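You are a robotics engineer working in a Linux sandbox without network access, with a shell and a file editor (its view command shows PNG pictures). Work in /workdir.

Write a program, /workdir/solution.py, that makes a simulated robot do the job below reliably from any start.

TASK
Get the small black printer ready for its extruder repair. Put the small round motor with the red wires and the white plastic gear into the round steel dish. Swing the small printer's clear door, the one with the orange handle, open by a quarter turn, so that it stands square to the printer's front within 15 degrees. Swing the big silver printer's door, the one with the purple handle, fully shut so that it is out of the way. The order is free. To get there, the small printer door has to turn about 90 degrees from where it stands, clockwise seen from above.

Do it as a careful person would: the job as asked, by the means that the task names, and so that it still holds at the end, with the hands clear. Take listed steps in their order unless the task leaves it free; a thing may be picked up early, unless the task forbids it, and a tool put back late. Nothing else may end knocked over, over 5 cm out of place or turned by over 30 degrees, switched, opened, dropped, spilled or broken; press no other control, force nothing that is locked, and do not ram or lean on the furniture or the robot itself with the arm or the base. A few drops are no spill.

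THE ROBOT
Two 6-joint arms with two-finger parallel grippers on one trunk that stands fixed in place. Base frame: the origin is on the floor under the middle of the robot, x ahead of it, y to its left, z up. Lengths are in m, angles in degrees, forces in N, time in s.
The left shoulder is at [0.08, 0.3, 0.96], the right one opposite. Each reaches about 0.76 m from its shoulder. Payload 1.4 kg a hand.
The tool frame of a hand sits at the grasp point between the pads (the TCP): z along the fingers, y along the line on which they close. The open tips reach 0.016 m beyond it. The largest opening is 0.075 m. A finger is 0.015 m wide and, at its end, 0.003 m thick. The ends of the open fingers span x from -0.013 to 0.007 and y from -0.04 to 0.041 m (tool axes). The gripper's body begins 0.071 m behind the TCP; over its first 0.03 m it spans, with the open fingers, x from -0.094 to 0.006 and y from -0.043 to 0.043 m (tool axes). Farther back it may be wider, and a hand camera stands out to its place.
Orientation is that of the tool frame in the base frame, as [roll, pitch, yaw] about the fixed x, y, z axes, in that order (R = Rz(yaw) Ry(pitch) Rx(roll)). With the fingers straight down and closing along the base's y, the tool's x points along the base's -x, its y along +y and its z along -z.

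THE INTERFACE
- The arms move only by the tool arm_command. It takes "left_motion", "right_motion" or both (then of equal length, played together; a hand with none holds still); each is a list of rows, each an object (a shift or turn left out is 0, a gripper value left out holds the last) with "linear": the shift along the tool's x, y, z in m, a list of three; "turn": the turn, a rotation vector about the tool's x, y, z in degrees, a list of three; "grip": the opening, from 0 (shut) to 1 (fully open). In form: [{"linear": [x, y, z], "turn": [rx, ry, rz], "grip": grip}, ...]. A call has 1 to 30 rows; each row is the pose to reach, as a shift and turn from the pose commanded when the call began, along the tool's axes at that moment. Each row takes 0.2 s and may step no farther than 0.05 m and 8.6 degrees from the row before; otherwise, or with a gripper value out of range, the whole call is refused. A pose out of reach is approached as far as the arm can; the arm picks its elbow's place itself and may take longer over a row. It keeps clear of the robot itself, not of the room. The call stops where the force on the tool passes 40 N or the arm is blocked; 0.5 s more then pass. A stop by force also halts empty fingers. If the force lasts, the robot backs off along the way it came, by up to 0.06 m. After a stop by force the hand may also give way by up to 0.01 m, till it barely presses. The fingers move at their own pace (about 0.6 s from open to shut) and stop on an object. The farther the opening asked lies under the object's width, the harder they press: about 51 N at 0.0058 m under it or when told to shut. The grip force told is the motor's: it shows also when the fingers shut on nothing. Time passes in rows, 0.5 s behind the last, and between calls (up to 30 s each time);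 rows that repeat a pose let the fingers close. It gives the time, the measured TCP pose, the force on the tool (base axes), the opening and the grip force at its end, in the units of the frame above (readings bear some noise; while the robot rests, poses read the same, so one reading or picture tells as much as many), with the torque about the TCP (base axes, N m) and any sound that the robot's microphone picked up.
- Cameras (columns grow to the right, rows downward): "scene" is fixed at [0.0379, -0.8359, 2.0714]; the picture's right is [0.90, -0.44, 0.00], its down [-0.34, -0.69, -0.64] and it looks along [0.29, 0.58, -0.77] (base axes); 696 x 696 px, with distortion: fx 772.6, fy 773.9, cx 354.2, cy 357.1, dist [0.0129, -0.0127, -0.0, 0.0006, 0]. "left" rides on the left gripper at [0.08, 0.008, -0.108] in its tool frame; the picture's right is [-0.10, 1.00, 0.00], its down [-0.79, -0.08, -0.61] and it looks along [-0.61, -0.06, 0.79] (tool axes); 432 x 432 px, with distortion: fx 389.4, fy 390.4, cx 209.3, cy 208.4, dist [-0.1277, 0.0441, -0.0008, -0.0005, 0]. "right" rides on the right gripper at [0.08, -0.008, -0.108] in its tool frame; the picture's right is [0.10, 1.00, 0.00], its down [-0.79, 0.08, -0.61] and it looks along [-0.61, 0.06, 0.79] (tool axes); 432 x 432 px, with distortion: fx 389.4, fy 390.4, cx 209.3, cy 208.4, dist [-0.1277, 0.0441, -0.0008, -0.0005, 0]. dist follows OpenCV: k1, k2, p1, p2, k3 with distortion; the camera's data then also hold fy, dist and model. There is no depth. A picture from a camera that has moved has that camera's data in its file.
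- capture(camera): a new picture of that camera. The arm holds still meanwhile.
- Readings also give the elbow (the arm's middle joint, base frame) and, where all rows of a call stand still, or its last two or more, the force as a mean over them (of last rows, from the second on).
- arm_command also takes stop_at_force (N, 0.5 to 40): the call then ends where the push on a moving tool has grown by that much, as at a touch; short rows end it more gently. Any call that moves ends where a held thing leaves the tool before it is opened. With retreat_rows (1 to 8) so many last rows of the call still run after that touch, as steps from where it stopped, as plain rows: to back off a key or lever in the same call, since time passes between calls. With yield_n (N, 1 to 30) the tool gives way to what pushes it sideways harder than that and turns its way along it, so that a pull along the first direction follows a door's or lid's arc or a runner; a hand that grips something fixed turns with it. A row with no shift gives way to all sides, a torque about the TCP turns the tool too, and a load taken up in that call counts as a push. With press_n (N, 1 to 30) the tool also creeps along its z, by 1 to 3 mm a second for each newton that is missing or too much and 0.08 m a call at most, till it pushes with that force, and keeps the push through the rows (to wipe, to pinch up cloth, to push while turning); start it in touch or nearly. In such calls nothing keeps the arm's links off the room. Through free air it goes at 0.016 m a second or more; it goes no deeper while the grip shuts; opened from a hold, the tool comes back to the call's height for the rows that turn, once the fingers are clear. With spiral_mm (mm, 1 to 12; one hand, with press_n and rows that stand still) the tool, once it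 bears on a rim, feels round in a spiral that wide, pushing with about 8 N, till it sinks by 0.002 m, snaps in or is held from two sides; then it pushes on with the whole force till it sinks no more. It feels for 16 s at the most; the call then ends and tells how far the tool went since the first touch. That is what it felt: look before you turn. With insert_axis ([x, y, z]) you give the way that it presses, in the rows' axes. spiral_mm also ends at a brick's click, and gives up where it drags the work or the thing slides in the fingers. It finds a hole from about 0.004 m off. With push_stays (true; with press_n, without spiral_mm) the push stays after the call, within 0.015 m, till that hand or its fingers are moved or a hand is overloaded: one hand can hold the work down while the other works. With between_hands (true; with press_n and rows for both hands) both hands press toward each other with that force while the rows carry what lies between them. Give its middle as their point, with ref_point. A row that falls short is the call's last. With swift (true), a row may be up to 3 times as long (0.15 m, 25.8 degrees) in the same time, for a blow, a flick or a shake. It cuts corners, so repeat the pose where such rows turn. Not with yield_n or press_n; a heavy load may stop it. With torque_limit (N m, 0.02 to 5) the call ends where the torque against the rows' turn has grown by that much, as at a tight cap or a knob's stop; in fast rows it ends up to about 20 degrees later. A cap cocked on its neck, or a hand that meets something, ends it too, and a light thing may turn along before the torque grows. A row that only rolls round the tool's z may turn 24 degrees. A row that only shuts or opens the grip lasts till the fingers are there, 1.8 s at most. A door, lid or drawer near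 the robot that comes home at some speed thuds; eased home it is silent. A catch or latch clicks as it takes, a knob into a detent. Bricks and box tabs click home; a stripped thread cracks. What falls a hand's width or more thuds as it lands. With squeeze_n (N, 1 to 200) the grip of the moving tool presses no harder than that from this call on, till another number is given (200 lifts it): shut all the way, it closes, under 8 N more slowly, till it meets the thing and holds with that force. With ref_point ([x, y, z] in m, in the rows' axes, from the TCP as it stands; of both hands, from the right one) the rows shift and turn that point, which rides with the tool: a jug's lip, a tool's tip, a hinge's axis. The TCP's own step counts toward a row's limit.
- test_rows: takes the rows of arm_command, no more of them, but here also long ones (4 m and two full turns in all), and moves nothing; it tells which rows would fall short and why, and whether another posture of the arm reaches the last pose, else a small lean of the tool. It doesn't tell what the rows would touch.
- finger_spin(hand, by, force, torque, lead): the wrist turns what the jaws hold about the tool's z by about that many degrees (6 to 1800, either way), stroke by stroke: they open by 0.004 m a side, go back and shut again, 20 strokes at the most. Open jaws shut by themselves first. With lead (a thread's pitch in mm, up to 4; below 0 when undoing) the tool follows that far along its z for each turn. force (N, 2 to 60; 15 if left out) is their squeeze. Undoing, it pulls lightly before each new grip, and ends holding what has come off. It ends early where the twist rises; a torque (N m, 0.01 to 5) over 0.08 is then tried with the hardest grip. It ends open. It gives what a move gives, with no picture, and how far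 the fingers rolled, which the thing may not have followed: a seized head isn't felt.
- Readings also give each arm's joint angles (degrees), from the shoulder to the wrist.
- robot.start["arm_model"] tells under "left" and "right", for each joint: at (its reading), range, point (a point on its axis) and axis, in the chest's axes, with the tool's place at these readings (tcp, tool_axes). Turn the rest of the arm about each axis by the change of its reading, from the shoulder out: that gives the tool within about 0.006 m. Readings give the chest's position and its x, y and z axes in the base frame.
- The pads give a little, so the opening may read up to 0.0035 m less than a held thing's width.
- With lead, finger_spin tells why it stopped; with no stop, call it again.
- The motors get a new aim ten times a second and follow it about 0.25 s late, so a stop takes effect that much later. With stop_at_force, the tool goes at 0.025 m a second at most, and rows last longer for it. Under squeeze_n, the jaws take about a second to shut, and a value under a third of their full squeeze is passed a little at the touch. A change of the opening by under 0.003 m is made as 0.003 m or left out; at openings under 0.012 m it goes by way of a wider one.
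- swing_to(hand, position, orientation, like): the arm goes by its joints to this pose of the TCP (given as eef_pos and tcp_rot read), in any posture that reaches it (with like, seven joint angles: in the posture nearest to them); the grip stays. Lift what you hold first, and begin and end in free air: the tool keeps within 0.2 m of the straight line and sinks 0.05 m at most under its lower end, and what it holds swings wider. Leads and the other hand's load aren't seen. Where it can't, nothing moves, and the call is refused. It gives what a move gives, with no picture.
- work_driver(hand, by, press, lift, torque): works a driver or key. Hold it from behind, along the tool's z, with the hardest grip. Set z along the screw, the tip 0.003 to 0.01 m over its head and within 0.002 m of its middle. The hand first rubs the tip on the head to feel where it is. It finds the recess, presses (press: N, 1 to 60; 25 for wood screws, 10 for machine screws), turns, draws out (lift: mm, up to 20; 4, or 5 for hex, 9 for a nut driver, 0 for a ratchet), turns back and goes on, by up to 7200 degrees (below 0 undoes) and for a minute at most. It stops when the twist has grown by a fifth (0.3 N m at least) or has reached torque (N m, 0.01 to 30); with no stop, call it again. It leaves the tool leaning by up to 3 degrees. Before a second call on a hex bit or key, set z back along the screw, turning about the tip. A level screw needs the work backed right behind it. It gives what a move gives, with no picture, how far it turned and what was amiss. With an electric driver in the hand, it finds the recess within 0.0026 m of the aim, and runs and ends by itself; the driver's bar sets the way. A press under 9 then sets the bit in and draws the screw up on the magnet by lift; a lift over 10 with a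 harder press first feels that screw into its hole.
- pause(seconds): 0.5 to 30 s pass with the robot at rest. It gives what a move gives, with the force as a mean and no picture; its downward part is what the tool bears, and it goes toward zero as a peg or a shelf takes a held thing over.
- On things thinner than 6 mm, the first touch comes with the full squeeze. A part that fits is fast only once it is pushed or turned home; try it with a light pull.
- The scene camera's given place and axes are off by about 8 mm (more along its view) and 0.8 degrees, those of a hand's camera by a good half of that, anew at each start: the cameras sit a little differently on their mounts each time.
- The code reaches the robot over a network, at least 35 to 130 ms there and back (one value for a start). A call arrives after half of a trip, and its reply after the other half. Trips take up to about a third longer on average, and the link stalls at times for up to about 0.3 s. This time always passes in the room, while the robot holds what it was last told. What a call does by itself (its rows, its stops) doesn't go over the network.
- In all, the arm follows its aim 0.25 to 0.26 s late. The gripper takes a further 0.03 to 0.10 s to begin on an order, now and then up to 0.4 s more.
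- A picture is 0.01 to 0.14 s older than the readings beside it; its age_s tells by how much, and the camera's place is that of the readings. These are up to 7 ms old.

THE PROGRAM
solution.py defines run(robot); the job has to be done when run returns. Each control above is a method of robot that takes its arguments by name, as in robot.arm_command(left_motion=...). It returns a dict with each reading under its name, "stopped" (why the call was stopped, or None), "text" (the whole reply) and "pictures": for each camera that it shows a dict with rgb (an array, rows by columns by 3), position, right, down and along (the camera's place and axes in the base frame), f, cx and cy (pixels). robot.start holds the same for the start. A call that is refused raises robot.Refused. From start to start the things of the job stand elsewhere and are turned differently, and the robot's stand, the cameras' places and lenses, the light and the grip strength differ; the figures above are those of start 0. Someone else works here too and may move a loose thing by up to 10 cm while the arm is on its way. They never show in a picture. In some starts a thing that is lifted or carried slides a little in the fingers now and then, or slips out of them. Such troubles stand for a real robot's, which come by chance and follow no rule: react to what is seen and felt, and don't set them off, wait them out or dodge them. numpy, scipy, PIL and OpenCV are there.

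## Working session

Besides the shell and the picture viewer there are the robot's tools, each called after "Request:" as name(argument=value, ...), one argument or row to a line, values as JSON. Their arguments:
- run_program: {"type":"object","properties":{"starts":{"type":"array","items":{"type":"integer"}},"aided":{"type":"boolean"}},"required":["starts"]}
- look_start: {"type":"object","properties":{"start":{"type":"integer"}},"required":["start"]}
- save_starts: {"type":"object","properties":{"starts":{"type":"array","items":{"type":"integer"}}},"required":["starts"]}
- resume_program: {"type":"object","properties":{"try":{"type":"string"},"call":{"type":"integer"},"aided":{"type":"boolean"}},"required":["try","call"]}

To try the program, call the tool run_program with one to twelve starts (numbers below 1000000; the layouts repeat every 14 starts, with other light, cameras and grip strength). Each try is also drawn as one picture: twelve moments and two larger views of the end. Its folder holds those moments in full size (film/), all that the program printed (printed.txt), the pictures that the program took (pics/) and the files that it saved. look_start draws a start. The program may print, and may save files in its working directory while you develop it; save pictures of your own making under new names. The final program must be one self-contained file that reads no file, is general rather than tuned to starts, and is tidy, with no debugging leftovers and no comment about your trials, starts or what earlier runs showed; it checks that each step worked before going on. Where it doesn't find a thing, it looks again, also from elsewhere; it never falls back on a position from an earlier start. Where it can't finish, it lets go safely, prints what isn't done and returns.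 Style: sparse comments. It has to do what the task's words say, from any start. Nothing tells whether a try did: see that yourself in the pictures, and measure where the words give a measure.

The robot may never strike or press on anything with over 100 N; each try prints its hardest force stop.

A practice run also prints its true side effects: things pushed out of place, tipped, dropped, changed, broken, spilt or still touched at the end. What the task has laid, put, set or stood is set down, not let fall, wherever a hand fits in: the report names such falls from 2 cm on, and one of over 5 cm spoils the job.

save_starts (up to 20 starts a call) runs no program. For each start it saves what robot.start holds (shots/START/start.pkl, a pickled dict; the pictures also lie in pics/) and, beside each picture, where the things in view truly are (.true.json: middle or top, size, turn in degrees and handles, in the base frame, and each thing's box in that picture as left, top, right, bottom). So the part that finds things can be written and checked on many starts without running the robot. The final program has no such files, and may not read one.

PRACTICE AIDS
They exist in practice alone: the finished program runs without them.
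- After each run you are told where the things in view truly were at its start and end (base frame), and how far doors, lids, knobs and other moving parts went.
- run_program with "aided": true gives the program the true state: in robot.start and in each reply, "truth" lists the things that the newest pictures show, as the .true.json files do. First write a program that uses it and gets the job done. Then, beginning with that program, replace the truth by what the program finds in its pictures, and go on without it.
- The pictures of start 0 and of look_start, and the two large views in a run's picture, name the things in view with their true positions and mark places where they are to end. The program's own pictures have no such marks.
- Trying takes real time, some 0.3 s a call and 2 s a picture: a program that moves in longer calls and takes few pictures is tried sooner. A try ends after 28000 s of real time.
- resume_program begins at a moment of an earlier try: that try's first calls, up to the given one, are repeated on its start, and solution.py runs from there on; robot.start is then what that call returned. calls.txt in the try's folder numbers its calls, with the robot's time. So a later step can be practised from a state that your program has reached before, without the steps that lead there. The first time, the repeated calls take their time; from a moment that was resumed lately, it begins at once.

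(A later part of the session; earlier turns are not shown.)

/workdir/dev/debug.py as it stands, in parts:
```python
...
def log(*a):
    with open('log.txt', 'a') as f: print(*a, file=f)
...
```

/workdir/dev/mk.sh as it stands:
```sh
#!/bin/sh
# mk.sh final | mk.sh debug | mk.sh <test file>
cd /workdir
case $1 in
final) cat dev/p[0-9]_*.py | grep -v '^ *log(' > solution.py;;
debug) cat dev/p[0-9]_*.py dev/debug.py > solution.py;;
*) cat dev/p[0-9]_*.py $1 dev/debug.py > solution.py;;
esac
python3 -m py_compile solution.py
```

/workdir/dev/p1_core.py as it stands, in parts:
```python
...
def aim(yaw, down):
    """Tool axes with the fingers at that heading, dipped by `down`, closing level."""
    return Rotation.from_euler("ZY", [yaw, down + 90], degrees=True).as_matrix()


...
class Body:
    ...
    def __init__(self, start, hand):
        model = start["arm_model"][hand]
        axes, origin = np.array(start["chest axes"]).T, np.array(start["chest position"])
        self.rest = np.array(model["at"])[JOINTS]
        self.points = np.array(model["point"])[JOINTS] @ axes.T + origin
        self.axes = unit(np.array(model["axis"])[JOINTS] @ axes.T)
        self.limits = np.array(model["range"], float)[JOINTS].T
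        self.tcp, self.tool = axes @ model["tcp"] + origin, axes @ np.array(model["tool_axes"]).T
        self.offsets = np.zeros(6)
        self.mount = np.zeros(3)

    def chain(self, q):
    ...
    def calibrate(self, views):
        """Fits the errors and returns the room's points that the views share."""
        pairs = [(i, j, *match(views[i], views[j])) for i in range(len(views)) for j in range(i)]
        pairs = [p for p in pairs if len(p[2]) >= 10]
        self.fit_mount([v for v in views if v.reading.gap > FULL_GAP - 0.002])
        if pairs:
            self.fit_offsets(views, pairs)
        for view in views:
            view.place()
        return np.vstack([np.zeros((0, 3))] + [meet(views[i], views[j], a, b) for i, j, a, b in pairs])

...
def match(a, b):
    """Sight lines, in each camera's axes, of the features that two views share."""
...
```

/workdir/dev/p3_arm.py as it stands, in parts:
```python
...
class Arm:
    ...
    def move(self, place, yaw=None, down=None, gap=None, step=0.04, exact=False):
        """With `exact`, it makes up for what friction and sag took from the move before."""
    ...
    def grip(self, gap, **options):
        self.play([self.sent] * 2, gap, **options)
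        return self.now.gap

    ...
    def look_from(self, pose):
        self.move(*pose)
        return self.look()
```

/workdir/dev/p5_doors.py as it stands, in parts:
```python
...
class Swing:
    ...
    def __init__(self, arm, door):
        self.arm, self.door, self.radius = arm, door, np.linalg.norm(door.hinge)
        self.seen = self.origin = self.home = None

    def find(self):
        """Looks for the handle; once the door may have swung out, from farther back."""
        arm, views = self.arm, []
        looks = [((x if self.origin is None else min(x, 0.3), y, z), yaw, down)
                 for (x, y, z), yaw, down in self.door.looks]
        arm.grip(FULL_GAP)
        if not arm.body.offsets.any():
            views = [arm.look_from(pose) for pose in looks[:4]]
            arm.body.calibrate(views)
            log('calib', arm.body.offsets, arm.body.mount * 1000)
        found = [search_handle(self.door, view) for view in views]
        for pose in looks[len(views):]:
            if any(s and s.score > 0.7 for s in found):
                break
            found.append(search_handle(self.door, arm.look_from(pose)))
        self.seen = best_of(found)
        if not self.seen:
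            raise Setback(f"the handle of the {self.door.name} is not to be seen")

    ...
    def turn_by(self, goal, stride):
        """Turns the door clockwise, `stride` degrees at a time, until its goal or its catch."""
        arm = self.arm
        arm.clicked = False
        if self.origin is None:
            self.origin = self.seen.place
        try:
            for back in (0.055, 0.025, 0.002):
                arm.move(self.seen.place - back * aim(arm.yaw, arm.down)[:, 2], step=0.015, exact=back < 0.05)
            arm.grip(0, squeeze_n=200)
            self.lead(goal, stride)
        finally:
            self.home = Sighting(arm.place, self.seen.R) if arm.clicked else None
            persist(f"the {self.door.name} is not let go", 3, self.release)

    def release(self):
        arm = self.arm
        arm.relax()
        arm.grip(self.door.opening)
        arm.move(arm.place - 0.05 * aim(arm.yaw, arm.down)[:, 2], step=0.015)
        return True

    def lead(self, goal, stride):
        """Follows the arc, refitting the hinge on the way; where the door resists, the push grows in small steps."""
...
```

```bash
cd /workdir && cat dev/debug.py dev/off.py dev/sum.sh tmp/c1.py tmp/c2.py; ls runs | tail -40
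```

```text
import pickle as _pk, time as _time
np.set_printoptions(precision=1, suppress=True, linewidth=200)
def log(*a):
    with open('log.txt', 'a') as f: print(*a, file=f)
Sighting.__repr__ = lambda s: '<%.1f %.1f %.1f yaw %.0f tilt %.0f s%.2f>' % (*(s.place * 1000), s.yaw, np.degrees(np.arccos(np.clip(s.R[2, 2], -1, 1))), s.score)
class Spy:
    def __init__(s, robot):
        s.r = robot; s.start = robot.start; s.Refused = robot.Refused; s.n = 0; s.last = robot.start; s.calls = 0; s.truth = {t['name']: t for t in robot.start.get('truth', [])}
    def __getattr__(s, k):
        s.calls += 1
        return getattr(s.r, k)
    def capture(s, camera):
        s.calls += 1
        c = s.r.capture(camera=camera); c['read'] = s.last
        s.truth.update({t['name']: t for t in c.get('truth', [])})
        _pk.dump(c, open(f'cap_{s.n:03d}.pkl', 'wb')); log(f'   [{s.calls}] cap {s.n} {camera}'); s.n += 1
        return c
    def arm_command(s, **k):
        s.calls += 1
        s.last = s.r.arm_command(**k); return s.last
_play = Arm.play
def _logged(self, poses, grip=None, **o):
    try: _play(self, poses, grip, **o)
    finally: _note(self, poses)
def _note(self, poses):
    r = self.robot.last
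    extra = [l for l in r['text'].split('\n') if l and not l.startswith(('left', 'right', 'chest', 't:', 'stopped'))]
    log(f"   [{self.robot.calls}] {self.hand[0]} t{r['t']:.1f} n{len(poses)} at", self.place * 1000, 'lag', (self.now.p - poses[-1][0]) * 1000, Rotation.from_matrix(self.now.R @ poses[-1][1].T).as_rotvec(degrees=True), f'yaw {self.yaw:.0f} dn {self.down:.0f} F', np.array(r[self.hand + '_contact_force']), f'gap {self.now.gap*1000:.1f}', r['stopped'] or '', *extra)
Arm.play = _logged
_run = run
def run(robot):
    t0 = _time.time()
    _run(Spy(robot)); log('real time', round(_time.time() - t0))
import glob,pickle,sys,os,time
def log(*a): pass
for f in sorted(glob.glob('/workdir/dev/p[0-%s]_*.py'%os.environ.get('UPTO','9'))): exec(compile(open(f).read(),f,'exec'))
np.set_printoptions(precision=1,suppress=True,linewidth=190)
from PIL import Image
def loadviews(d,hand):
    st=pickle.load(open('/workdir/shots/0/start.pkl','rb'))
    B=Body(st,hand); V=[]
    for f in sorted(glob.glob(d+'/cap_[0-9]*.pkl')):
        c=pickle.load(open(f,'rb'))
        if hand in c['pictures']:
            v=View(c['pictures'][hand],Reading(c['read'],hand),B); v.truth={t['name']:t for t in c.get('truth',[])}; v.name=f; V.append(v)
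    return B,V
def truth(d):
    import json
    s=int(d.split('start')[1].split('_')[0])%14
    return {t['name']:t for t in json.load(open(f'/workdir/shots/{s}/pics/000_scene.true.json'))['things']}
def calibrated(d,hand,n):
    key=f'/workdir/tmp/cal_{d.replace("/","_")}_{hand}_{n}.pkl'; B,V=loadviews(d,hand)
    if os.path.exists(key): B.offsets,B.mount=pickle.load(open(key,'rb'))
    else: B.calibrate(V[:n]); pickle.dump((B.offsets,B.mount),open(key,'wb'))
    for v in V: v.place()
    return B,V
def crop(v,sh,p,y,half,size=200,txt=''):
    u=v.project(p); s=half*v.f/np.linalg.norm(v.c-p); k=size/2/s
    M=np.array([[k,0,size/2-u[0]*k],[0,k,size/2-u[1]*k]])
    a=cv2.warpAffine(v.rgb,M,(size,size),flags=cv2.INTER_CUBIC).clip(0,255).astype(np.uint8)
    if sh is not None:
        for q in v.project(sh.points@y.T+p): cv2.circle(a,tuple(np.round(M@np.r_[q,1]).astype(int)),0,(0,255,0),-1)
    cv2.putText(a,txt,(2,12),0,0.45,(255,255,0)); return a
def sheet(ims,cols,out='/workdir/tmp/a.png'):
    ims=ims+[0*ims[0]]*(-len(ims)%cols); Image.fromarray(np.vstack([np.hstack(ims[i:i+cols]) for i in range(0,len(ims),cols)])).save(out)

Sighting.__repr__ = lambda s: '<%.1f %.1f %.1f yaw %.0f tilt %.0f s%.2f>' % (*(s.place * 1000), s.yaw, np.degrees(np.arccos(np.clip(s.R[2, 2], -1, 1))), s.score)
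#!/bin/sh
# sum.sh NNN : short summary of the logs of one run
for d in /workdir/runs/$1_start*; do
echo "$(basename $d): $(grep 'SETBACK\|^study\|^look round.*<\|^missing\|^rebound\|^real\|^stance [-0]* ' $d/log.txt | sed -e 's/np.float64//g; s/study in dish \([a-z]\)[a-z]* .* s\([0-9.]*\)>, \([-0-9]*\).*/\1\2(\3)/; s/study fallen \([a-z]\)[a-z]* .* tilt \([0-9]*\) s\([0-9.]*\)>.*/F\1\3@\2/; s/\(missing\|rebound\) \([-0-9]*\)\.\([0-9]\).*/\1 \2.\3/; s/missing 90//; s/real time/rt/' | cut -c1-110 | tr '\n' ' ')"
done
exec(open('/workdir/dev/off.py').read())
R_=[d for d in sorted(glob.glob('runs/01[589]*'))]
for d in R_[int(sys.argv[1])::2]:
    B,V=loadviews(d,'left'); V=V[:40]
    pts=B.calibrate(V[:6]); o6,m6=B.offsets.copy(),B.mount.copy()
    h=pts[:,2]; h=h[(h>.5)&(h<.88)]; lev=h[np.argmax((np.abs(h[:,None]-h)<0.006).sum(1))]
    W=[v for v in V if v.reading.gap>0.073 or v.reading.p[2]>0.93]
    W=W[:9]+[v for v in W[9:] if v.reading.p[2]>0.93][:7]
    B.offsets=np.zeros(6); B.mount=np.zeros(3); [v.place() for v in V]
    B.calibrate(W)
    pickle.dump((B.offsets,B.mount),open(f'tmp/calall_{d[5:]}.pkl','wb'))
    print(d[5:],'n',len(h),'lev %.0f'%(lev*1000),o6[3:],m6*1000,'| all',len(W),B.offsets[3:],B.mount*1000,flush=True)
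exec(open('/workdir/dev/off.py').read()); import re,types
def closeviews(d):
    out=[];c=None;st=False
    for l in open(d+'/log.txt'):
        m=re.search(r'cap (\d+) left',l)
        if m: c=int(m[1])
        if l.startswith('handle <'): p=np.array(re.match(r'handle <(\S+) (\S+) (\S+)',l).groups(),float)/1000
        if l.startswith('missing'): return c,p
def judge(d,B,V):
    for v in V: v.place()
    c,p=closeviews(d); T=truth(d); v=V[c]
    s=fine_fit(SMALL_DOOR.shape,[v],rough_fit(SMALL_DOOR.shape,[v],Sighting(p,spin(-135)),0.016,np.arange(-.02,.021,.004)),0.04)
    t=np.array(T['small printer door']['centre'])+[0.041,-0.080,0.011]; sh=B.points[0]
    D=np.array(T['steel parts dish']['centre'])*[1,1,0]+[0,0,.75]
    ds=[fine_fit(DISH,[v],rough_fit(DISH,[v],Sighting(D,np.eye(3)),0.028,np.linspace(-.015,.015,5)),0.03) for v in V[:6]]
    P=np.array([x.place for x in ds if x.score>0.4]); sp=np.sqrt(((P-P.mean(0))**2).sum(1).mean())
    s=s._replace(place=B.as_read(s.place,aim(-5,0))[0]); P=P+B.as_read(P.mean(0)+UP*.02,aim(-15,90))[0]-P.mean(0)-UP*.02
    return [s.score,1000*(level_distance(s.place,sh)-level_distance(t,sh)),1000*(s.place[2]-t[2]),wrap(s.yaw+135),sp*1000,1000*(level_distance(P.mean(0),sh)-level_distance(D,sh)),1000*(P[:,2].mean()-0.75)]
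if __name__=='__main__' and len(sys.argv)>1 and 'c2' in sys.argv[0]:
  for d in sorted(glob.glob('runs/01[589]*'))[int(sys.argv[1])::2]:
    B,V=calibrated(d,'left',6); a=judge(d,B,V)
    B.offsets,B.mount=pickle.load(open(f'tmp/calall_{d[5:]}.pkl','rb')); b=judge(d,B,V)
    f='s%.2f r%5.1f z%5.1f yaw%4.0f | dish sp %4.1f r%5.1f z%5.1f'
    print(d[14:],f%tuple(a),'  ||  ',f%tuple(b),flush=True)
016_start14
016_start15
016_start16
016_start17
016_start18
016_start19
016_start30
016_start33
017_start14
017_start15
017_start20
017_start21
017_start36
017_start37
017_start39
017_start40
018_start42
018_start43
018_start44
018_start45
018_start46
018_start47
018_start48
018_start49
018_start50
018_start51
018_start52
018_start53
019_start54
019_start55
019_start56
019_start57
019_start58
019_start59
019_start60
019_start61
019_start62
019_start63
019_start64
019_start65
```

```bash
cd /workdir && for d in runs/01[589]_*; do echo -n "$(basename $d): "; awk '/^missing 90/{f=1} f&&/^asked/{exit} f{print}' $d/log.txt | grep -o 'gap [0-9.]*' | tr '\n' ' '; awk '/^missing 90/{f=1} f&&/^calib/{exit} f{print}' $d/log.txt | grep -B1 '^asked' | grep -o 'gap [0-9.]*' | cut -c5- | tr '\n' ' '; grep '^missing' $d/log.txt | cut -c8-13 | tr '\n' ' '; echo; done
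```

```text
015_start29: gap 29.7 gap 29.7 gap 29.7 gap 9.7 gap 9.7 9.7 9.7 9.7 9.7 9.7 9.7 9.7 9.7  90  1.550 
015_start30: gap 30.0 gap 30.0 gap 30.0 gap 9.7 gap 9.7 9.7 9.7 9.7 9.7 9.4 9.4 9.4 9.4  90  -1.38 
015_start33: gap 30.4 gap 30.4 gap 30.4 gap 9.6 gap 9.6 9.6 9.6 9.2 9.6 9.2 9.2 9.2 9.2  90  5.266 
015_start35: gap 29.9 gap 29.9 gap 29.9 gap 9.6 gap 9.6 9.6 9.6 9.6 9.6 9.6 9.6 9.6 9.6  90  2.801 
015_start36: gap 30.0 gap 30.0 gap 30.0 gap 9.7 gap 9.7 9.7 9.7 9.7 9.7 9.7 9.7 9.7 9.7  90  1.750 
015_start37: gap 31.0 gap 31.0 gap 31.0 gap 9.7 gap 9.7 9.7 9.7 9.7 9.7 9.7 9.7 9.7 9.7  90  0.677 
015_start39: gap 29.7 gap 29.7 gap 29.7 gap 9.6 gap 9.6 9.6 9.6 9.6 9.6 9.6 9.6 9.6  90  4.502 
015_start40: gap 29.4 gap 29.4 gap 29.4 gap 9.6 gap 9.6 9.6 9.6 9.6 9.6 9.6 9.6 9.6 9.6  90  2.880 
018_start42: gap 29.7 gap 29.7 gap 29.7 gap 9.7 gap 9.7 9.7 9.7 9.7 9.7 9.7 9.7 9.7  90  3.238 
018_start43: gap 29.9 gap 29.9 gap 29.9 gap 9.6 gap 9.6 9.6 9.6 9.6 9.6 9.6 9.6 9.6 9.6  90  1.208 
018_start44: gap 29.8 gap 29.8 gap 29.8 gap 9.8 gap 9.8 9.8 9.8 9.8 9.8 9.8 9.8 9.8 9.8  90  -0.02 
018_start45: gap 29.6 gap 29.6 gap 29.6 gap 9.7 gap 9.7 9.7 9.7 9.7 9.7 9.7 9.7 9.7 9.7  90  1.675 
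018_start46: gap 29.5 gap 29.5 gap 29.5 gap 9.7 gap 9.7 9.7 9.7 9.7 9.7 9.7 9.7 9.7 9.7  90  1.480 
018_start47: gap 29.5 gap 29.5 gap 29.5 gap 9.7 gap 9.7 9.7 9.7 9.7 9.7 9.7 9.7 9.7 9.7  90  2.698 
018_start48: gap 29.6 gap 29.6 gap 29.6 gap 9.7 gap 9.7 9.7 9.7 9.7 9.7 9.7 9.7 9.7 9.7  90  3.852 
018_start49: gap 30.0 gap 30.0 gap 30.0 gap 9.7 gap 9.7 9.7 9.7 9.7 9.7 9.7 9.7 9.7 9.7  90  3.138 
018_start50: gap 29.6 gap 29.6 gap 29.6 gap 9.7 gap 9.7 9.7 9.7 9.7 9.7 9.7 9.7 9.7 9.7  90  0.204 
018_start51: gap 29.5 gap 29.5 gap 29.5 gap 9.6 gap 9.6 9.6 9.6 9.6 9.6 9.6 9.6 9.6 9.6  90  0.141 
018_start52: gap 29.7 gap 29.7 gap 29.7 gap 9.7 gap 9.7 9.7 9.7 9.7 9.7 9.7 9.7 9.7 9.7  90  1.474 
018_start53: gap 29.7 gap 29.7 gap 29.7 gap 9.7 gap 9.7 9.7 9.7 9.7 9.7 9.7 9.7 9.7  90  2.720 
019_start54: gap 29.6 gap 29.6 gap 29.6 gap 9.7 gap 9.7 9.7 9.7 9.7 9.7 9.7 9.7 9.7 9.7  90  1.869 
019_start55: gap 30.3 gap 30.3 gap 30.3 gap 9.9 gap 9.9 9.9 9.9 9.9 9.9 9.9 9.9 9.9 9.9  90  3.446 
019_start56: gap 29.7 gap 29.7 gap 29.7 gap 9.8 gap 9.8 9.8 9.8 9.8 9.5 9.5 9.5 9.5 9.5  90  -1.69 
019_start57: gap 29.7 gap 29.7 gap 29.7 gap 9.7 gap 9.7 9.7 9.7 9.7 9.7 9.7 9.7 9.7 9.7  90  -0.02 
019_start58: gap 29.7 gap 29.7 gap 29.7 gap 9.7 gap 9.9 9.9 9.7 9.7 9.7 9.5 9.2 9.2 9.0  90  -1.33 
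019_start59: gap 29.6 gap 29.6 gap 29.6 gap 9.6 gap 9.6 9.6 9.6 9.6 9.6 9.6 9.6 9.6 9.6  90  4.047 
019_start60: gap 29.9 gap 29.9 gap 29.9 gap 9.7 gap 9.7 9.7 9.7 9.7 9.7 9.7 9.7 9.7 9.7  90  3.157 
019_start61: gap 29.7 gap 29.7 gap 29.7 gap 9.7 gap 9.7 9.7 9.7 9.7 9.7 9.4 9.4 9.4 9.4  90  2.976 
019_start62: gap 29.8 gap 29.8 gap 29.8 gap 9.7 gap 9.7 9.7 9.7 9.7 9.7 9.7 9.7 9.7 9.7  90  1.399 
019_start63: gap 30.0 gap 30.0 gap 30.0 gap 8.6 gap 0.0 gap 0.0 gap 30.0 gap 30.0 gap 30.0 gap 30.0 gap 30.0 gap 30.0 gap 9.6 gap 9.6 9.6 9.6 9.6 9.2 8.6 9.7 9.7 9.7 9.7 9.7 9.7 9.7 9.7 9.6 9.6  90  89.77  63.50  7.780  2.748 
019_start64: gap 29.5 gap 29.5 gap 29.5 gap 9.7 gap 9.7 9.7 9.7 9.7 9.7 9.7 9.7 9.7 9.7  90  0.304 
019_start65: gap 29.9 gap 29.9 gap 29.9 gap 9.9 gap 9.9 9.9 9.9 9.9 9.9 9.9 9.9 9.9 9.9  90  -0.83 
```

```bash
cd /workdir && sed -n 108,190p dev/p4_bench.py; nproc
```

```text
        ticks = np.arange(-0.045, 0.046, step)
        spots = np.stack(np.meshgrid(ticks, ticks, [IN_DISH]), -1).reshape(-1, 3)
        return spots[np.hypot(*spots.T[:2]) < 0.043] + self.known["dish"].place

    def ground(self, thing, place):
        return self.level + IN_DISH * (thing.name in FALLEN and self.in_dish(place))

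    def lying(self, thing, spot, R):
        return Sighting(np.r_[spot[:2], self.ground(thing, spot) - (thing.hull @ R[2]).min()], R)

    def patches(self, thing, view):
        colour, radius, height = thing.patch
        return [p for p in blobs(view, colour, radius, self.level + height, int(0.25 / radius))
                if 0.1 < level_distance(p, self.arm.body.points[0]) < 0.6]

    def sift(self, thing, view, spot, reach, depths=(0.0,)):
        return best_of(rough_fit(thing.shape, [view], self.lying(thing, spot, R), reach, depths) for R in thing.rests)

    def search(self, thing, view, slack=0.004):
        """The best match anywhere in the picture and within the arm's working range."""
        rough = ranked(self.sift(thing, view, spot, thing.spread) for spot in self.patches(thing, view))
        fits = [fine_fit(thing.shape, [view], guess, slack) for guess in rough[:3]]
        return best_of(s for s in fits if s.score > thing.sure and (thing is not THE_GEAR or is_white_disc(view, s)))

    def recheck(self, thing, view, before, slack, reach=0.024):
        """The best match near an earlier sighting."""
        depths = np.linspace(-slack, slack, 5) if thing is THE_DISH else (0.0,)
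        if thing.name in FALLEN and (has_tumbled(thing, before) or self.near_dish(before.place)):
            thing = FALLEN[thing.name]._replace(rests=[before.R])
        seen = fine_fit(thing.shape, [view], self.sift(thing, view, before.place, reach, depths), slack)
        log('recheck', thing.name, seen)
        return seen if seen.score > thing.sure - 0.1 else None

    def rise(self):
        if self.arm.place[2] < self.level + TRAVEL - 0.02:
            self.arm.move(self.over(self.arm.place, TRAVEL))

    def look_at(self, spot):
        """Pictures of a spot from up to three sides."""
        self.rise()
        poses = []
        for swing in (0, -45, 45, -20, 20):
            yaw = self.arm.body.bearing(spot) + swing
            ways = [(self.over(spot, TRAVEL) - spin(yaw) @ [back, 0, 0], yaw, down)
                    for back, down in ((0.03, 90), (-0.03, 110), (0.1, 80))]
            poses += [next((way for way in ways if self.arm.reaches([way[0]], *way[1:])), None)]
            if sum(map(bool, poses)) == 3:
                break
        return [self.arm.look_from(pose) for pose in sorted(filter(None, poses), key=lambda pose: pose[1])]

    def study(self, part, spot):
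        """Finds a part near a spot, however it has landed there."""
        views = self.look_at(spot)
        if not views:
            return None
        dish = self.known["dish"]
        seen = dish and best_of(self.recheck(THE_DISH, view, dish, 0.008) for view in views)
        seen = seen and fine_fit(DISH, views, seen, 0.008)
        if seen or self.in_dish(spot):
            self.place_dish(seen)
        if part is THE_GEAR:
            return (seen and self.gear_in_dish(views)) or self.seek_fallen(part, views, spot)
        found = seen and self.motor_in_dish(views)
        return found if found and found.score > part.sure else best_of([found, self.seek_fallen(part, views, spot)])

    def motor_in_dish(self, views):
        def room(seen):
            return self.room(THE_MOTOR.hull @ seen.R.T + seen.place, THE_MOTOR, True)

        guesses = [self.lying(THE_MOTOR, spot, R) for spot in self.floor_spots(0.009) for R in HEADINGS]
        fits = [rough_fit(FALLEN_MOTOR, views, guess, 0.003, step=0.003) for guess in guesses if room(guess) > -0.006]
        fits = narrow_down(FALLEN_MOTOR, views, fits, 27, (0.002, 0.0012), 0.004)
        log('study in dish motor', [(s, round(room(s) * 1000)) for s in fits[:1]])
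        return best_of(s for s in fits if s.score > 0.33 and room(s) > -0.003)

    def gear_in_dish(self, views):
        """The gear is as bright as the steel, but shows as fine detail that is not the motor's."""
        dish, motor = self.known["dish"], self.known["motor"]
        if motor:
            motor = fine_fit(FALLEN_MOTOR, views, rough_fit(FALLEN_MOTOR, views, motor, 0.006, step=0.003), 0.004)
        bodies = [body @ motor.R.T + motor.place for body in MOTOR_BODIES] if motor else []
        spots, detail = self.floor_spots(0.003) + UP * 0.008, 0
        for view in views:
2
```

```bash
cd /workdir && cp -r dev/p[0-9]_*.py /tmp/ && mkdir -p dev/old/v19 && cp dev/p[0-9]_*.py dev/old/v19/ && awk '/^missing 90/{f=1} f&&/^calib/{exit} f{print}' runs/019_start63/log.txt | cut -c1-190 | head -70
```

```text
missing 90
   [98] l t139.1 n5 at [ 728.9  128.2 1030. ] lag [-2.1 -0.3  4.3] [ 0.  -0.5  0. ] yaw -5 dn 0 F [-9.   1.9 -0.6] gap 30.0 
   [99] l t140.3 n3 at [ 760.3  124.8 1028.1] lag [-2.8 -1.5  6.6] [-0.  -0.7 -0.1] yaw -5 dn 0 F [-11.3   2.7  -0.9] gap 30.0 
   [100] l t141.3 n2 at [ 784.6  123.9 1027.7] lag [-2.2 -1.5  8.6] [-0.  -0.8 -0.1] yaw -5 dn 0 F [-17.2   4.2  -2.4] gap 30.0 
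   [101] l t142.5 n2 at [ 785.   126.1 1027.8] lag [-1.8  0.7  8.7] [-1.4 -0.6  0.8] yaw -5 dn 0 F [-11.9   2.7   0.3] gap 8.6 
   [102] l t144.2 n5 at [ 781.1  123.  1029.9] lag [ 9.1 10.3  2.2] [-2.2 -1.2  2.3] yaw -7 dn 0 F [1.6 0.6 0.2] gap 0.0 stopped in row 5 (left hand): the force on the tool passed its limit 
   [103] l t145.0 n1 at [ 781.1  123.1 1029.8] lag [ 0.   0.1 -0.1] [ 0.1 -0.  -0. ] yaw -7 dn 0 F [-0.2 -0.6  0.6] gap 0.0  stops so far: 1, the hardest at 40 N
   [104] l t146.2 n2 at [ 781.1  122.7 1029.8] lag [ 0.  -0.3 -0.2] [ 0.   0.1 -0.2] yaw -7 dn 0 F [-5.4  2.7 -1.1] gap 30.0  stops so far: 1, the hardest at 40 N
   [105] l t147.6 n4 at [ 734.   130.5 1020.4] lag [ 2.4  2.  -9.3] [-0.2  0.9  0.3] yaw -7 dn 0 F [ 9.2 -2.2 -0.7] gap 30.0  stops so far: 1, the hardest at 40 N
SETBACK the left arm was stopped: stopped in row 5 (left hand): the force on the tool passed its limit at 40 N (the readings are from after the stop); the commanded pose is now the measured 
stance 0.012 -5 0
   [107] l t148.8 n2 at [676.8 134.3 966.2] lag [ 0.4  1.  -9.4] [ 0.   0.8 -0.2] yaw -5 dn 0 F [ 8.7 -2.4 -2.1] gap 30.0  stops so far: 1, the hardest at 40 N
   [108] cap 27 left
handle <786.5 123.2 1026.5 yaw -121 tilt 0 s0.58> [(140, 0.41), (143, 0.41), (-121, 0.58), (-121, 0.58)]
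missing 89.77388124096507
   [109] l t151.2 n6 at [ 729.6  125.5 1033.7] lag [-1.9 -2.4  7.1] [-0.5 -1.1  0. ] yaw -5 dn 0 F [-9.2  2.4 -0.6] gap 30.0  stops so far: 1, the hardest at 40 N
   [110] l t152.3 n3 at [ 760.9  124.9 1026.7] lag [-2.6 -2.9  7.2] [-0.4 -1.2 -0.2] yaw -5 dn 0 F [-12.7   4.   -0.2] gap 30.0  stops so far: 1, the hardest at 40 N
   [111] l t153.4 n2 at [ 786.7  123.8 1028.7] lag [-0.4 -2.4  9.3] [-0.5 -1.2 -0.1] yaw -5 dn 0 F [-14.5   3.7  -1.2] gap 30.0  stops so far: 1, the hardest at 40 N
   [112] l t154.6 n2 at [ 786.8  125.6 1028.2] lag [-0.4 -0.6  8.9] [-1.7 -1.1  0.6] yaw -5 dn 0 F [-9.5  1.9  0.2] gap 9.6  stops so far: 1, the hardest at 40 N
   [113] l t156.2 n5 at [ 784.   121.6 1029.7] lag [ 9.8 10.1  1.4] [-2.6 -2.5  1. ] yaw -7 dn 0 F [13.1 -0.5 -0.2] gap 9.6  stops so far: 1, the hardest at 40 N
asked 5.0 turned 1.3 skew 0.1
   [114] l t157.7 n4 at [ 776.3  115.7 1029.7] lag [6.7 9.4 1.4] [-2.5 -1.5  1. ] yaw -7 dn 0 F [ 9.1 -0.9  0.1] gap 9.6  stops so far: 1, the hardest at 40 N
asked 6.9 turned 3.8 skew -1.3
   [115] l t159.5 n6 at [ 751.4  100.3 1029.6] lag [ 7.3 14.9  1.3] [-2.4 -0.3  1.8] yaw -10 dn 0 F [8.5 1.4 1.4] gap 9.6  stops so far: 1, the hardest at 40 N
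asked 15.7 turned 11.6 skew -7.6
   [116] l t162.0 n9 at [ 695.4   82.  1029.2] lag [ 7.4 12.3  1. ] [-2.4 -0.1  2.1] yaw -16 dn 0 F [4.2 1.6 0.8] gap 9.2  stops so far: 1, the hardest at 40 N
asked 30.7 turned 27.3 skew -12.0
   [117] l t164.5 n9 at [ 634.9   81.4 1029.2] lag [6.9 6.2 0.9] [-1.8 -0.   1.3] yaw -21 dn 0 F [ 8.9 -2.8 -0.7] gap 8.6  stops so far: 1, the hardest at 40 N
asked 45.7 turned 43.3 skew -13.6
   [118] l t167.3 n9 at [ 577.    92.8 1019.7] lag [ 4.6 -0.8 -8.5] [-0.1  0.7  0.6] yaw -26 dn 0 F [-0.1  0.5  0.3] gap 0.0 stopped in row 9 (left hand): the held thing left the tool; the c
   [119] l t168.1 n1 at [ 577.    92.8 1019.7] lag [0. 0. 0.] [-0.   0.  -0.1] yaw -26 dn 0 F [-0.1 -0.3  0. ] gap 0.0  stops so far: 1, the hardest at 40 N
   [120] l t169.3 n2 at [ 577.    92.8 1019.7] lag [0. 0. 0.] [0. 0. 0.] yaw -26 dn 0 F [ 0.3  0.  -0.1] gap 30.0  stops so far: 1, the hardest at 40 N
   [121] l t170.7 n4 at [ 533.1  114.3 1014.4] lag [ 0.8 -0.6 -5.3] [0.  0.8 0.2] yaw -26 dn 0 F [ 4.9 -2.2 -0.5] gap 30.0  stops so far: 1, the hardest at 40 N
SETBACK the left arm was stopped: stopped in row 9 (left hand): the held thing left the tool; the commanded pose is now the measured one
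stance 0.012 -40 10
   [123] l t172.0 n3 at [ 544.8  156.9 1003.2] lag [-0.4  0.3  4.2] [-0.2 -0.5 -0.1] yaw -40 dn 10 F [-2.2 -1.5  0.1] gap 30.0  stops so far: 1, the hardest at 40 N
   [124] cap 28 left
handle <699.2 83.1 1030.8 yaw -154 tilt 0 s0.77> [(110, 0.56), (110, 0.56), (-154, 0.77), (-154, 0.77)]
stance 0.012 -15 10
   [126] l t174.0 n4 at [ 585.8  114.6 1004.4] lag [-0.3  1.2  3.6] [-0.2 -0.6 -0.5] yaw -15 dn 10 F [-6.5  2.5 -0.2] gap 30.0  stops so far: 1, the hardest at 40 N
   [127] cap 29 left
handle <698.5 78.8 1031.0 yaw -152 tilt 0 s0.59> [(128, 0.45), (167, 0.55), (-152, 0.59), (-136, 0.59)]
missing 63.504295455714484
   [128] l t176.3 n5 at [ 643.8   93.1 1047.4] lag [-2.3  0.2  6.8] [-0.2 -0.7 -0.5] yaw -15 dn 10 F [-5.9  2.9 -1.5] gap 30.0  stops so far: 1, the hardest at 40 N
   [129] l t177.5 n3 at [ 674.5   83.6 1035.6] lag [-2.5 -1.4  7.1] [-0.2 -0.9 -0.3] yaw -15 dn 10 F [-6.7  2.7 -0.8] gap 30.0  stops so far: 1, the hardest at 40 N
   [130] l t178.5 n2 at [ 696.8   78.9 1031.5] lag [-2.3 -1.7  7.3] [-0.3 -0.8 -0.3] yaw -15 dn 10 F [-10.4   3.1  -1. ] gap 30.0  stops so far: 1, the hardest at 40 N
   [131] l t179.7 n2 at [ 697.8   81.5 1032. ] lag [-1.3  0.8  7.8] [-1.9 -0.6  0.7] yaw -15 dn 10 F [-5.9  2.2  0. ] gap 9.8  stops so far: 1, the hardest at 40 N
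   [132] l t181.4 n5 at [ 684.7   78.7 1032.7] lag [4.7 3.3 0.7] [-2.2  0.   0.5] yaw -17 dn 10 F [ 7.4 -0.7  0.7] gap 9.7  stops so far: 1, the hardest at 40 N
asked 5.0 turned 3.6 skew -1.4
   [133] l t182.8 n4 at [ 677.5   78.  1032.9] lag [4.5 3.8 0.9] [-2.3  0.1  0.5] yaw -17 dn 10 F [4.4 0.1 1.9] gap 9.7  stops so far: 1, the hardest at 40 N
asked 6.9 turned 5.5 skew -3.7
   [134] l t184.9 n7 at [ 640.2   78.3 1032.9] lag [6.3 7.1 0.9] [-2.1  0.5  1.3] yaw -21 dn 10 F [ 7.5 -0.4  1.9] gap 9.7  stops so far: 1, the hardest at 40 N
asked 17.4 turned 15.4 skew -8.6
   [135] l t187.3 n9 at [ 584.    93.  1032.5] lag [5.5 4.8 0.6] [-1.6  0.4  1.5] yaw -26 dn 10 F [ 9.2 -2.4  0.2] gap 9.7  stops so far: 1, the hardest at 40 N
asked 32.4 turned 30.9 skew -10.9
   [136] l t189.8 n9 at [ 534.9  122.  1031.7] lag [ 4.9  1.4 -0.2] [-1.   0.3  0.9] yaw -32 dn 10 F [ 5.9 -1.2  0.8] gap 9.7  stops so far: 1, the hardest at 40 N
asked 47.4 turned 46.1 skew -11.8
   [137] l t192.3 n9 at [ 495.8  162.8 1031. ] lag [ 4.6 -0.  -0.9] [-0.3  0.1  0.3] yaw -37 dn 10 F [ 9.8 -0.3 -0.2] gap 9.7  stops so far: 1, the hardest at 40 N
asked 62.4 turned 61.0 skew -12.3
   [138] l t193.8 n4 at [ 490.8  171.9 1030.6] lag [ 4.3 -0.3 -1.4] [-0.1  0.2  0.1] yaw -38 dn 10 F [ 6.4 -1.   0.4] gap 9.7  stops so far: 1, the hardest at 40 N
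asked 64.8 turned 63.5 skew -12.7
   [139] l t194.6 n1 at [ 491.   172.1 1030.2] lag [ 0.2  0.2 -0.4] [-0.  0.  0.] yaw -38 dn 10 F [-0.1 -0.4 -0.5] gap 9.7  stops so far: 1, the hardest at 40 N
   [140] l t195.8 n2 at [ 490.6  171.5 1029.5] lag [-0.2 -0.4 -1.1] [0.  0.2 0. ] yaw -38 dn 10 F [-0.2  0.9 -0.9] gap 29.8  stops so far: 1, the hardest at 40 N
   [141] l t197.2 n4 at [ 455.3  200.6 1041.6] lag [ 3.8 -1.   3.5] [-0.2 -0.4 -0.1] yaw -38 dn 10 F [ 3.6 -0.2 -0.3] gap 29.8  stops so far: 1, the hardest at 40 N
stance 0.012 -5 10
   [143] l t199.0 n5 at [ 375.6  182.5 1000.3] lag [ 1.3  0.5 -0.1] [ 0.3  0.2 -0.1] yaw -5 dn 10 F [0.3 0.2 0.2] gap 29.8  stops so far: 1, the hardest at 40 N
   [144] cap 30 left
handle <501.5 159.0 1032.9 yaw 127 tilt 0 s0.58> [(126, 0.58), (127, 0.58), (-139, 0.38), (-63, 0.43)]
stance 0.012 -5 10
   [146] l t200.6 n1 at [382.6 172.5 998.3] lag [-2.5  3.3 -4.4] [ 0.7  0.6 -0.4] yaw -5 dn 10 F [-2.5  4.6 -1.6] gap 29.8  stops so far: 1, the hardest at 40 N
```

```bash
cd /workdir && for d in runs/01[589]_*; do echo -n "$(basename $d | cut -c10-): "; awk '/ r t/{print}' $d/log.txt | grep -o 'gap 1\?[0-9]\.[0-9]' | cut -c5- | uniq | head -6 | tr '\n' ' '; echo -n '| '; done; echo; grep -h '^calib' runs/019_*/log.txt | cut -c1-100
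```

```text
29: 11.9 | 30: 11.7 11.3 10.9 | 33: 11.6 11.2 10.9 10.6 | 35: 11.9 11.6 | 36: 11.5 11.3 11.1 10.9 | 37: 11.4 11.2 11.0 10.8 | 39: 12.0 11.7 12.0 11.7 | 40: 11.8 11.5 | 42: 11.8 | 43: 11.9 11.6 | 44: 11.5 11.3 11.0 | 45: 11.9 11.7 11.9 11.7 11.9 11.7 | 46: 11.8 11.6 11.5 11.3 11.2 11.1 | 47: 11.8 11.7 11.5 11.4 | 48: 12.0 11.8 12.0 11.8 12.0 11.8 | 49: 11.9 11.6 11.9 11.6 11.3 11.1 | 50: 11.7 11.3 | 51: 11.8 11.5 11.3 11.0 | 52: 11.8 12.0 11.8 12.0 11.8 12.0 | 53: 11.8 11.7 11.5 11.4 11.2 11.1 | 54: 12.1 11.7 12.1 11.7 12.1 11.7 | 55: 11.9 | 56: 11.9 | 57: 11.7 12.0 11.7 11.5 | 58: 11.7 11.4 11.2 11.0 | 59: 12.0 | 60: 11.7 11.4 11.2 11.0 | 61: 11.3 11.0 10.8 | 62: 11.4 11.3 11.2 11.0 10.9 | 63: 11.8 11.9 11.8 11.9 11.8 11.9 | 64: 11.9 | 65: 11.6 11.2 10.9 | 
calib [-0.   0.2  0.  -0.9 -2.3 -2.1] [-5.4 -2.7  6. ] 114
calib [ 0.   0.   0.  -0.9  1.9 -0.5] [-0.2  2.3  1.2]
calib [-0.   0.2 -0.   2.4 -0.5 -0. ] [ 0.5 -3.3 -5. ] 71
calib [ 0.   0.1  0.3  3.7 -0.6  2. ] [-7.8  2.7 12.7]
calib [ 0.   0.3  0.1  0.5  1.9 -0.7] [-2.8 -1.8  5.6] 117
calib [-0.   0.2  0.2  3.5  0.3 -1.2] [-1.4  4.   5.2]
calib [ 0.   0.1  0.2  0.9 -0.1 -0.7] [-4.8 -4.1 10.8] 52
calib [-0.  -0.1 -0.  -3.1 -0.9  1.8] [-1.1 -0.5 -9.9]
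calib [-0.  -0.  -0.1 -1.6  0.8 -0. ] [ 1.5  3.4 -3.5] 132
calib [0.  0.1 0.1 2.7 0.3 0.9] [-0.2 -2.2 -6.6]
calib [0.  0.3 0.3 1.9 0.8 0.1] [-1.3  0.1  2.4] 119
calib [ 0.   0.2  0.  -3.7 -2.4 -1.2] [ 3.4 -0.6  1.1]
calib [-0.   0.2  0.1  2.5 -0.2  2. ] [-7.1  2.5  7.2] 82
calib [-0.   0.1 -0.1 -3.3 -0.9  0.6] [ 1.   3.2 -1.3]
calib [ 0.  -0.1 -0.2 -1.9  1.6 -2.9] [-5.4  1.6  5. ] 96
calib [-0.   0.3  0.4  2.9 -0.3 -2.3] [-0.1  4.4  0.4]
calib [-0.   0.2  0.   3.  -2.4  1.3] [-6.3 -0.5  7.8] 73
calib [-0.   0.1  0.1 -1.   1.7 -1.2] [-1.8  1.2  0.8]
calib [ 0.   0.3 -0.  -2.5 -1.8 -1.4] [-6.1  3.4  5.9] 111
calib [ 0.   0.2  0.2 -2.6  0.1 -2.1] [-1.3 -2.9 -2.6]
calib [ 0.  -0.2  0.2  2.2 -1.2 -0.1] [-3.  -0.2  6.6] 110
calib [-0.   0.1  0.2  3.7  2.   2. ] [-1.8  4.5  4.4]
calib [-0.   0.  -0.2 -1.6 -1.4  0.9] [-1.8 -0.4  9.7] 182
calib [0.  0.1 0.2 1.8 0.3 1.4] [2.8 1.8 0.8]
```

```bash
cd /workdir && python3 - <<'E'
import re
p='dev/p1_core.py'; s=open(p).read()
s=s.replace("""        self.offsets = np.zeros(6)
        self.mount = np.zeros(3)
""","""        self.offsets, self.mount, self.views = np.zeros(6), np.zeros(3), []
""")
s=s.replace("""        pairs = [(i, j, *match(views[i], views[j])) for i in range(len(views)) for j in range(i)]
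""","""        self.views = views
        pairs = [(i, j, *match(views[i], views[j])) for i in range(len(views)) for j in range(i)]
""")
open(p,'w').write(s)
p='dev/p5_doors.py'; s=open(p).read()
s=s.replace("""        self.seen = self.origin = self.home = None

""","""        self.seen = self.origin = self.home = None
        self.calibrated = False

""")
s=s.replace("""        if not arm.body.offsets.any():
            views = [arm.look_from(pose) for pose in looks[:4]]
            arm.body.calibrate(views)
""","""        if not self.calibrated:
            views = [arm.look_from(pose) for pose in looks[:4]]
            arm.body.calibrate(arm.body.views + views)
            self.calibrated = True
""")
s=s.replace("""            for back in (0.055, 0.025, 0.002):
                arm.move(self.seen.place - back * aim(arm.yaw, arm.down)[:, 2], step=0.015, exact=back < 0.05)
            arm.grip(0, squeeze_n=200)
            self.lead(goal, stride)
""","""            self.take_hold()
            self.lead(goal, stride)
""")
s=s.replace("""    def release(self):
""","""    def take_hold(self):
        \"\"\"Grips the handle's bar; where only the fingers' tips have it, once more and deeper.\"\"\"
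        arm, ahead = self.arm, aim(self.arm.yaw, self.arm.down)[:, 2]
        for back in (0.055, 0.025, 0.002):
            arm.move(self.seen.place - back * ahead, step=0.015, exact=back < 0.05)
        if arm.grip(0, squeeze_n=200) < 2 * self.door.shape.radius.max():
            log('REGRIP')
            arm.grip(self.door.opening)
            arm.move(self.seen.place + 0.006 * ahead, step=0.015, exact=True)
            arm.grip(0)

    def release(self):
""")
open(p,'w').write(s)
E
dev/mk.sh debug; diff dev/old/v19/p5_doors.py dev/p5_doors.py | head -60
```

```text
45a46
>         self.calibrated = False
53c54
<         if not arm.body.offsets.any():
---
>         if not self.calibrated:
55c56,57
<             arm.body.calibrate(views)
---
>             arm.body.calibrate(arm.body.views + views)
>             self.calibrated = True
105,107c107
<             for back in (0.055, 0.025, 0.002):
<                 arm.move(self.seen.place - back * aim(arm.yaw, arm.down)[:, 2], step=0.015, exact=back < 0.05)
<             arm.grip(0, squeeze_n=200)
---
>             self.take_hold()
111a112,122
> 
>     def take_hold(self):
>         """Grips the handle's bar; where only the fingers' tips have it, once more and deeper."""
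>         arm, ahead = self.arm, aim(self.arm.yaw, self.arm.down)[:, 2]
>         for back in (0.055, 0.025, 0.002):
>             arm.move(self.seen.place - back * ahead, step=0.015, exact=back < 0.05)
>         if arm.grip(0, squeeze_n=200) < 2 * self.door.shape.radius.max():
>             log('REGRIP')
>             arm.grip(self.door.opening)
>             arm.move(self.seen.place + 0.006 * ahead, step=0.015, exact=True)
>             arm.grip(0)
```

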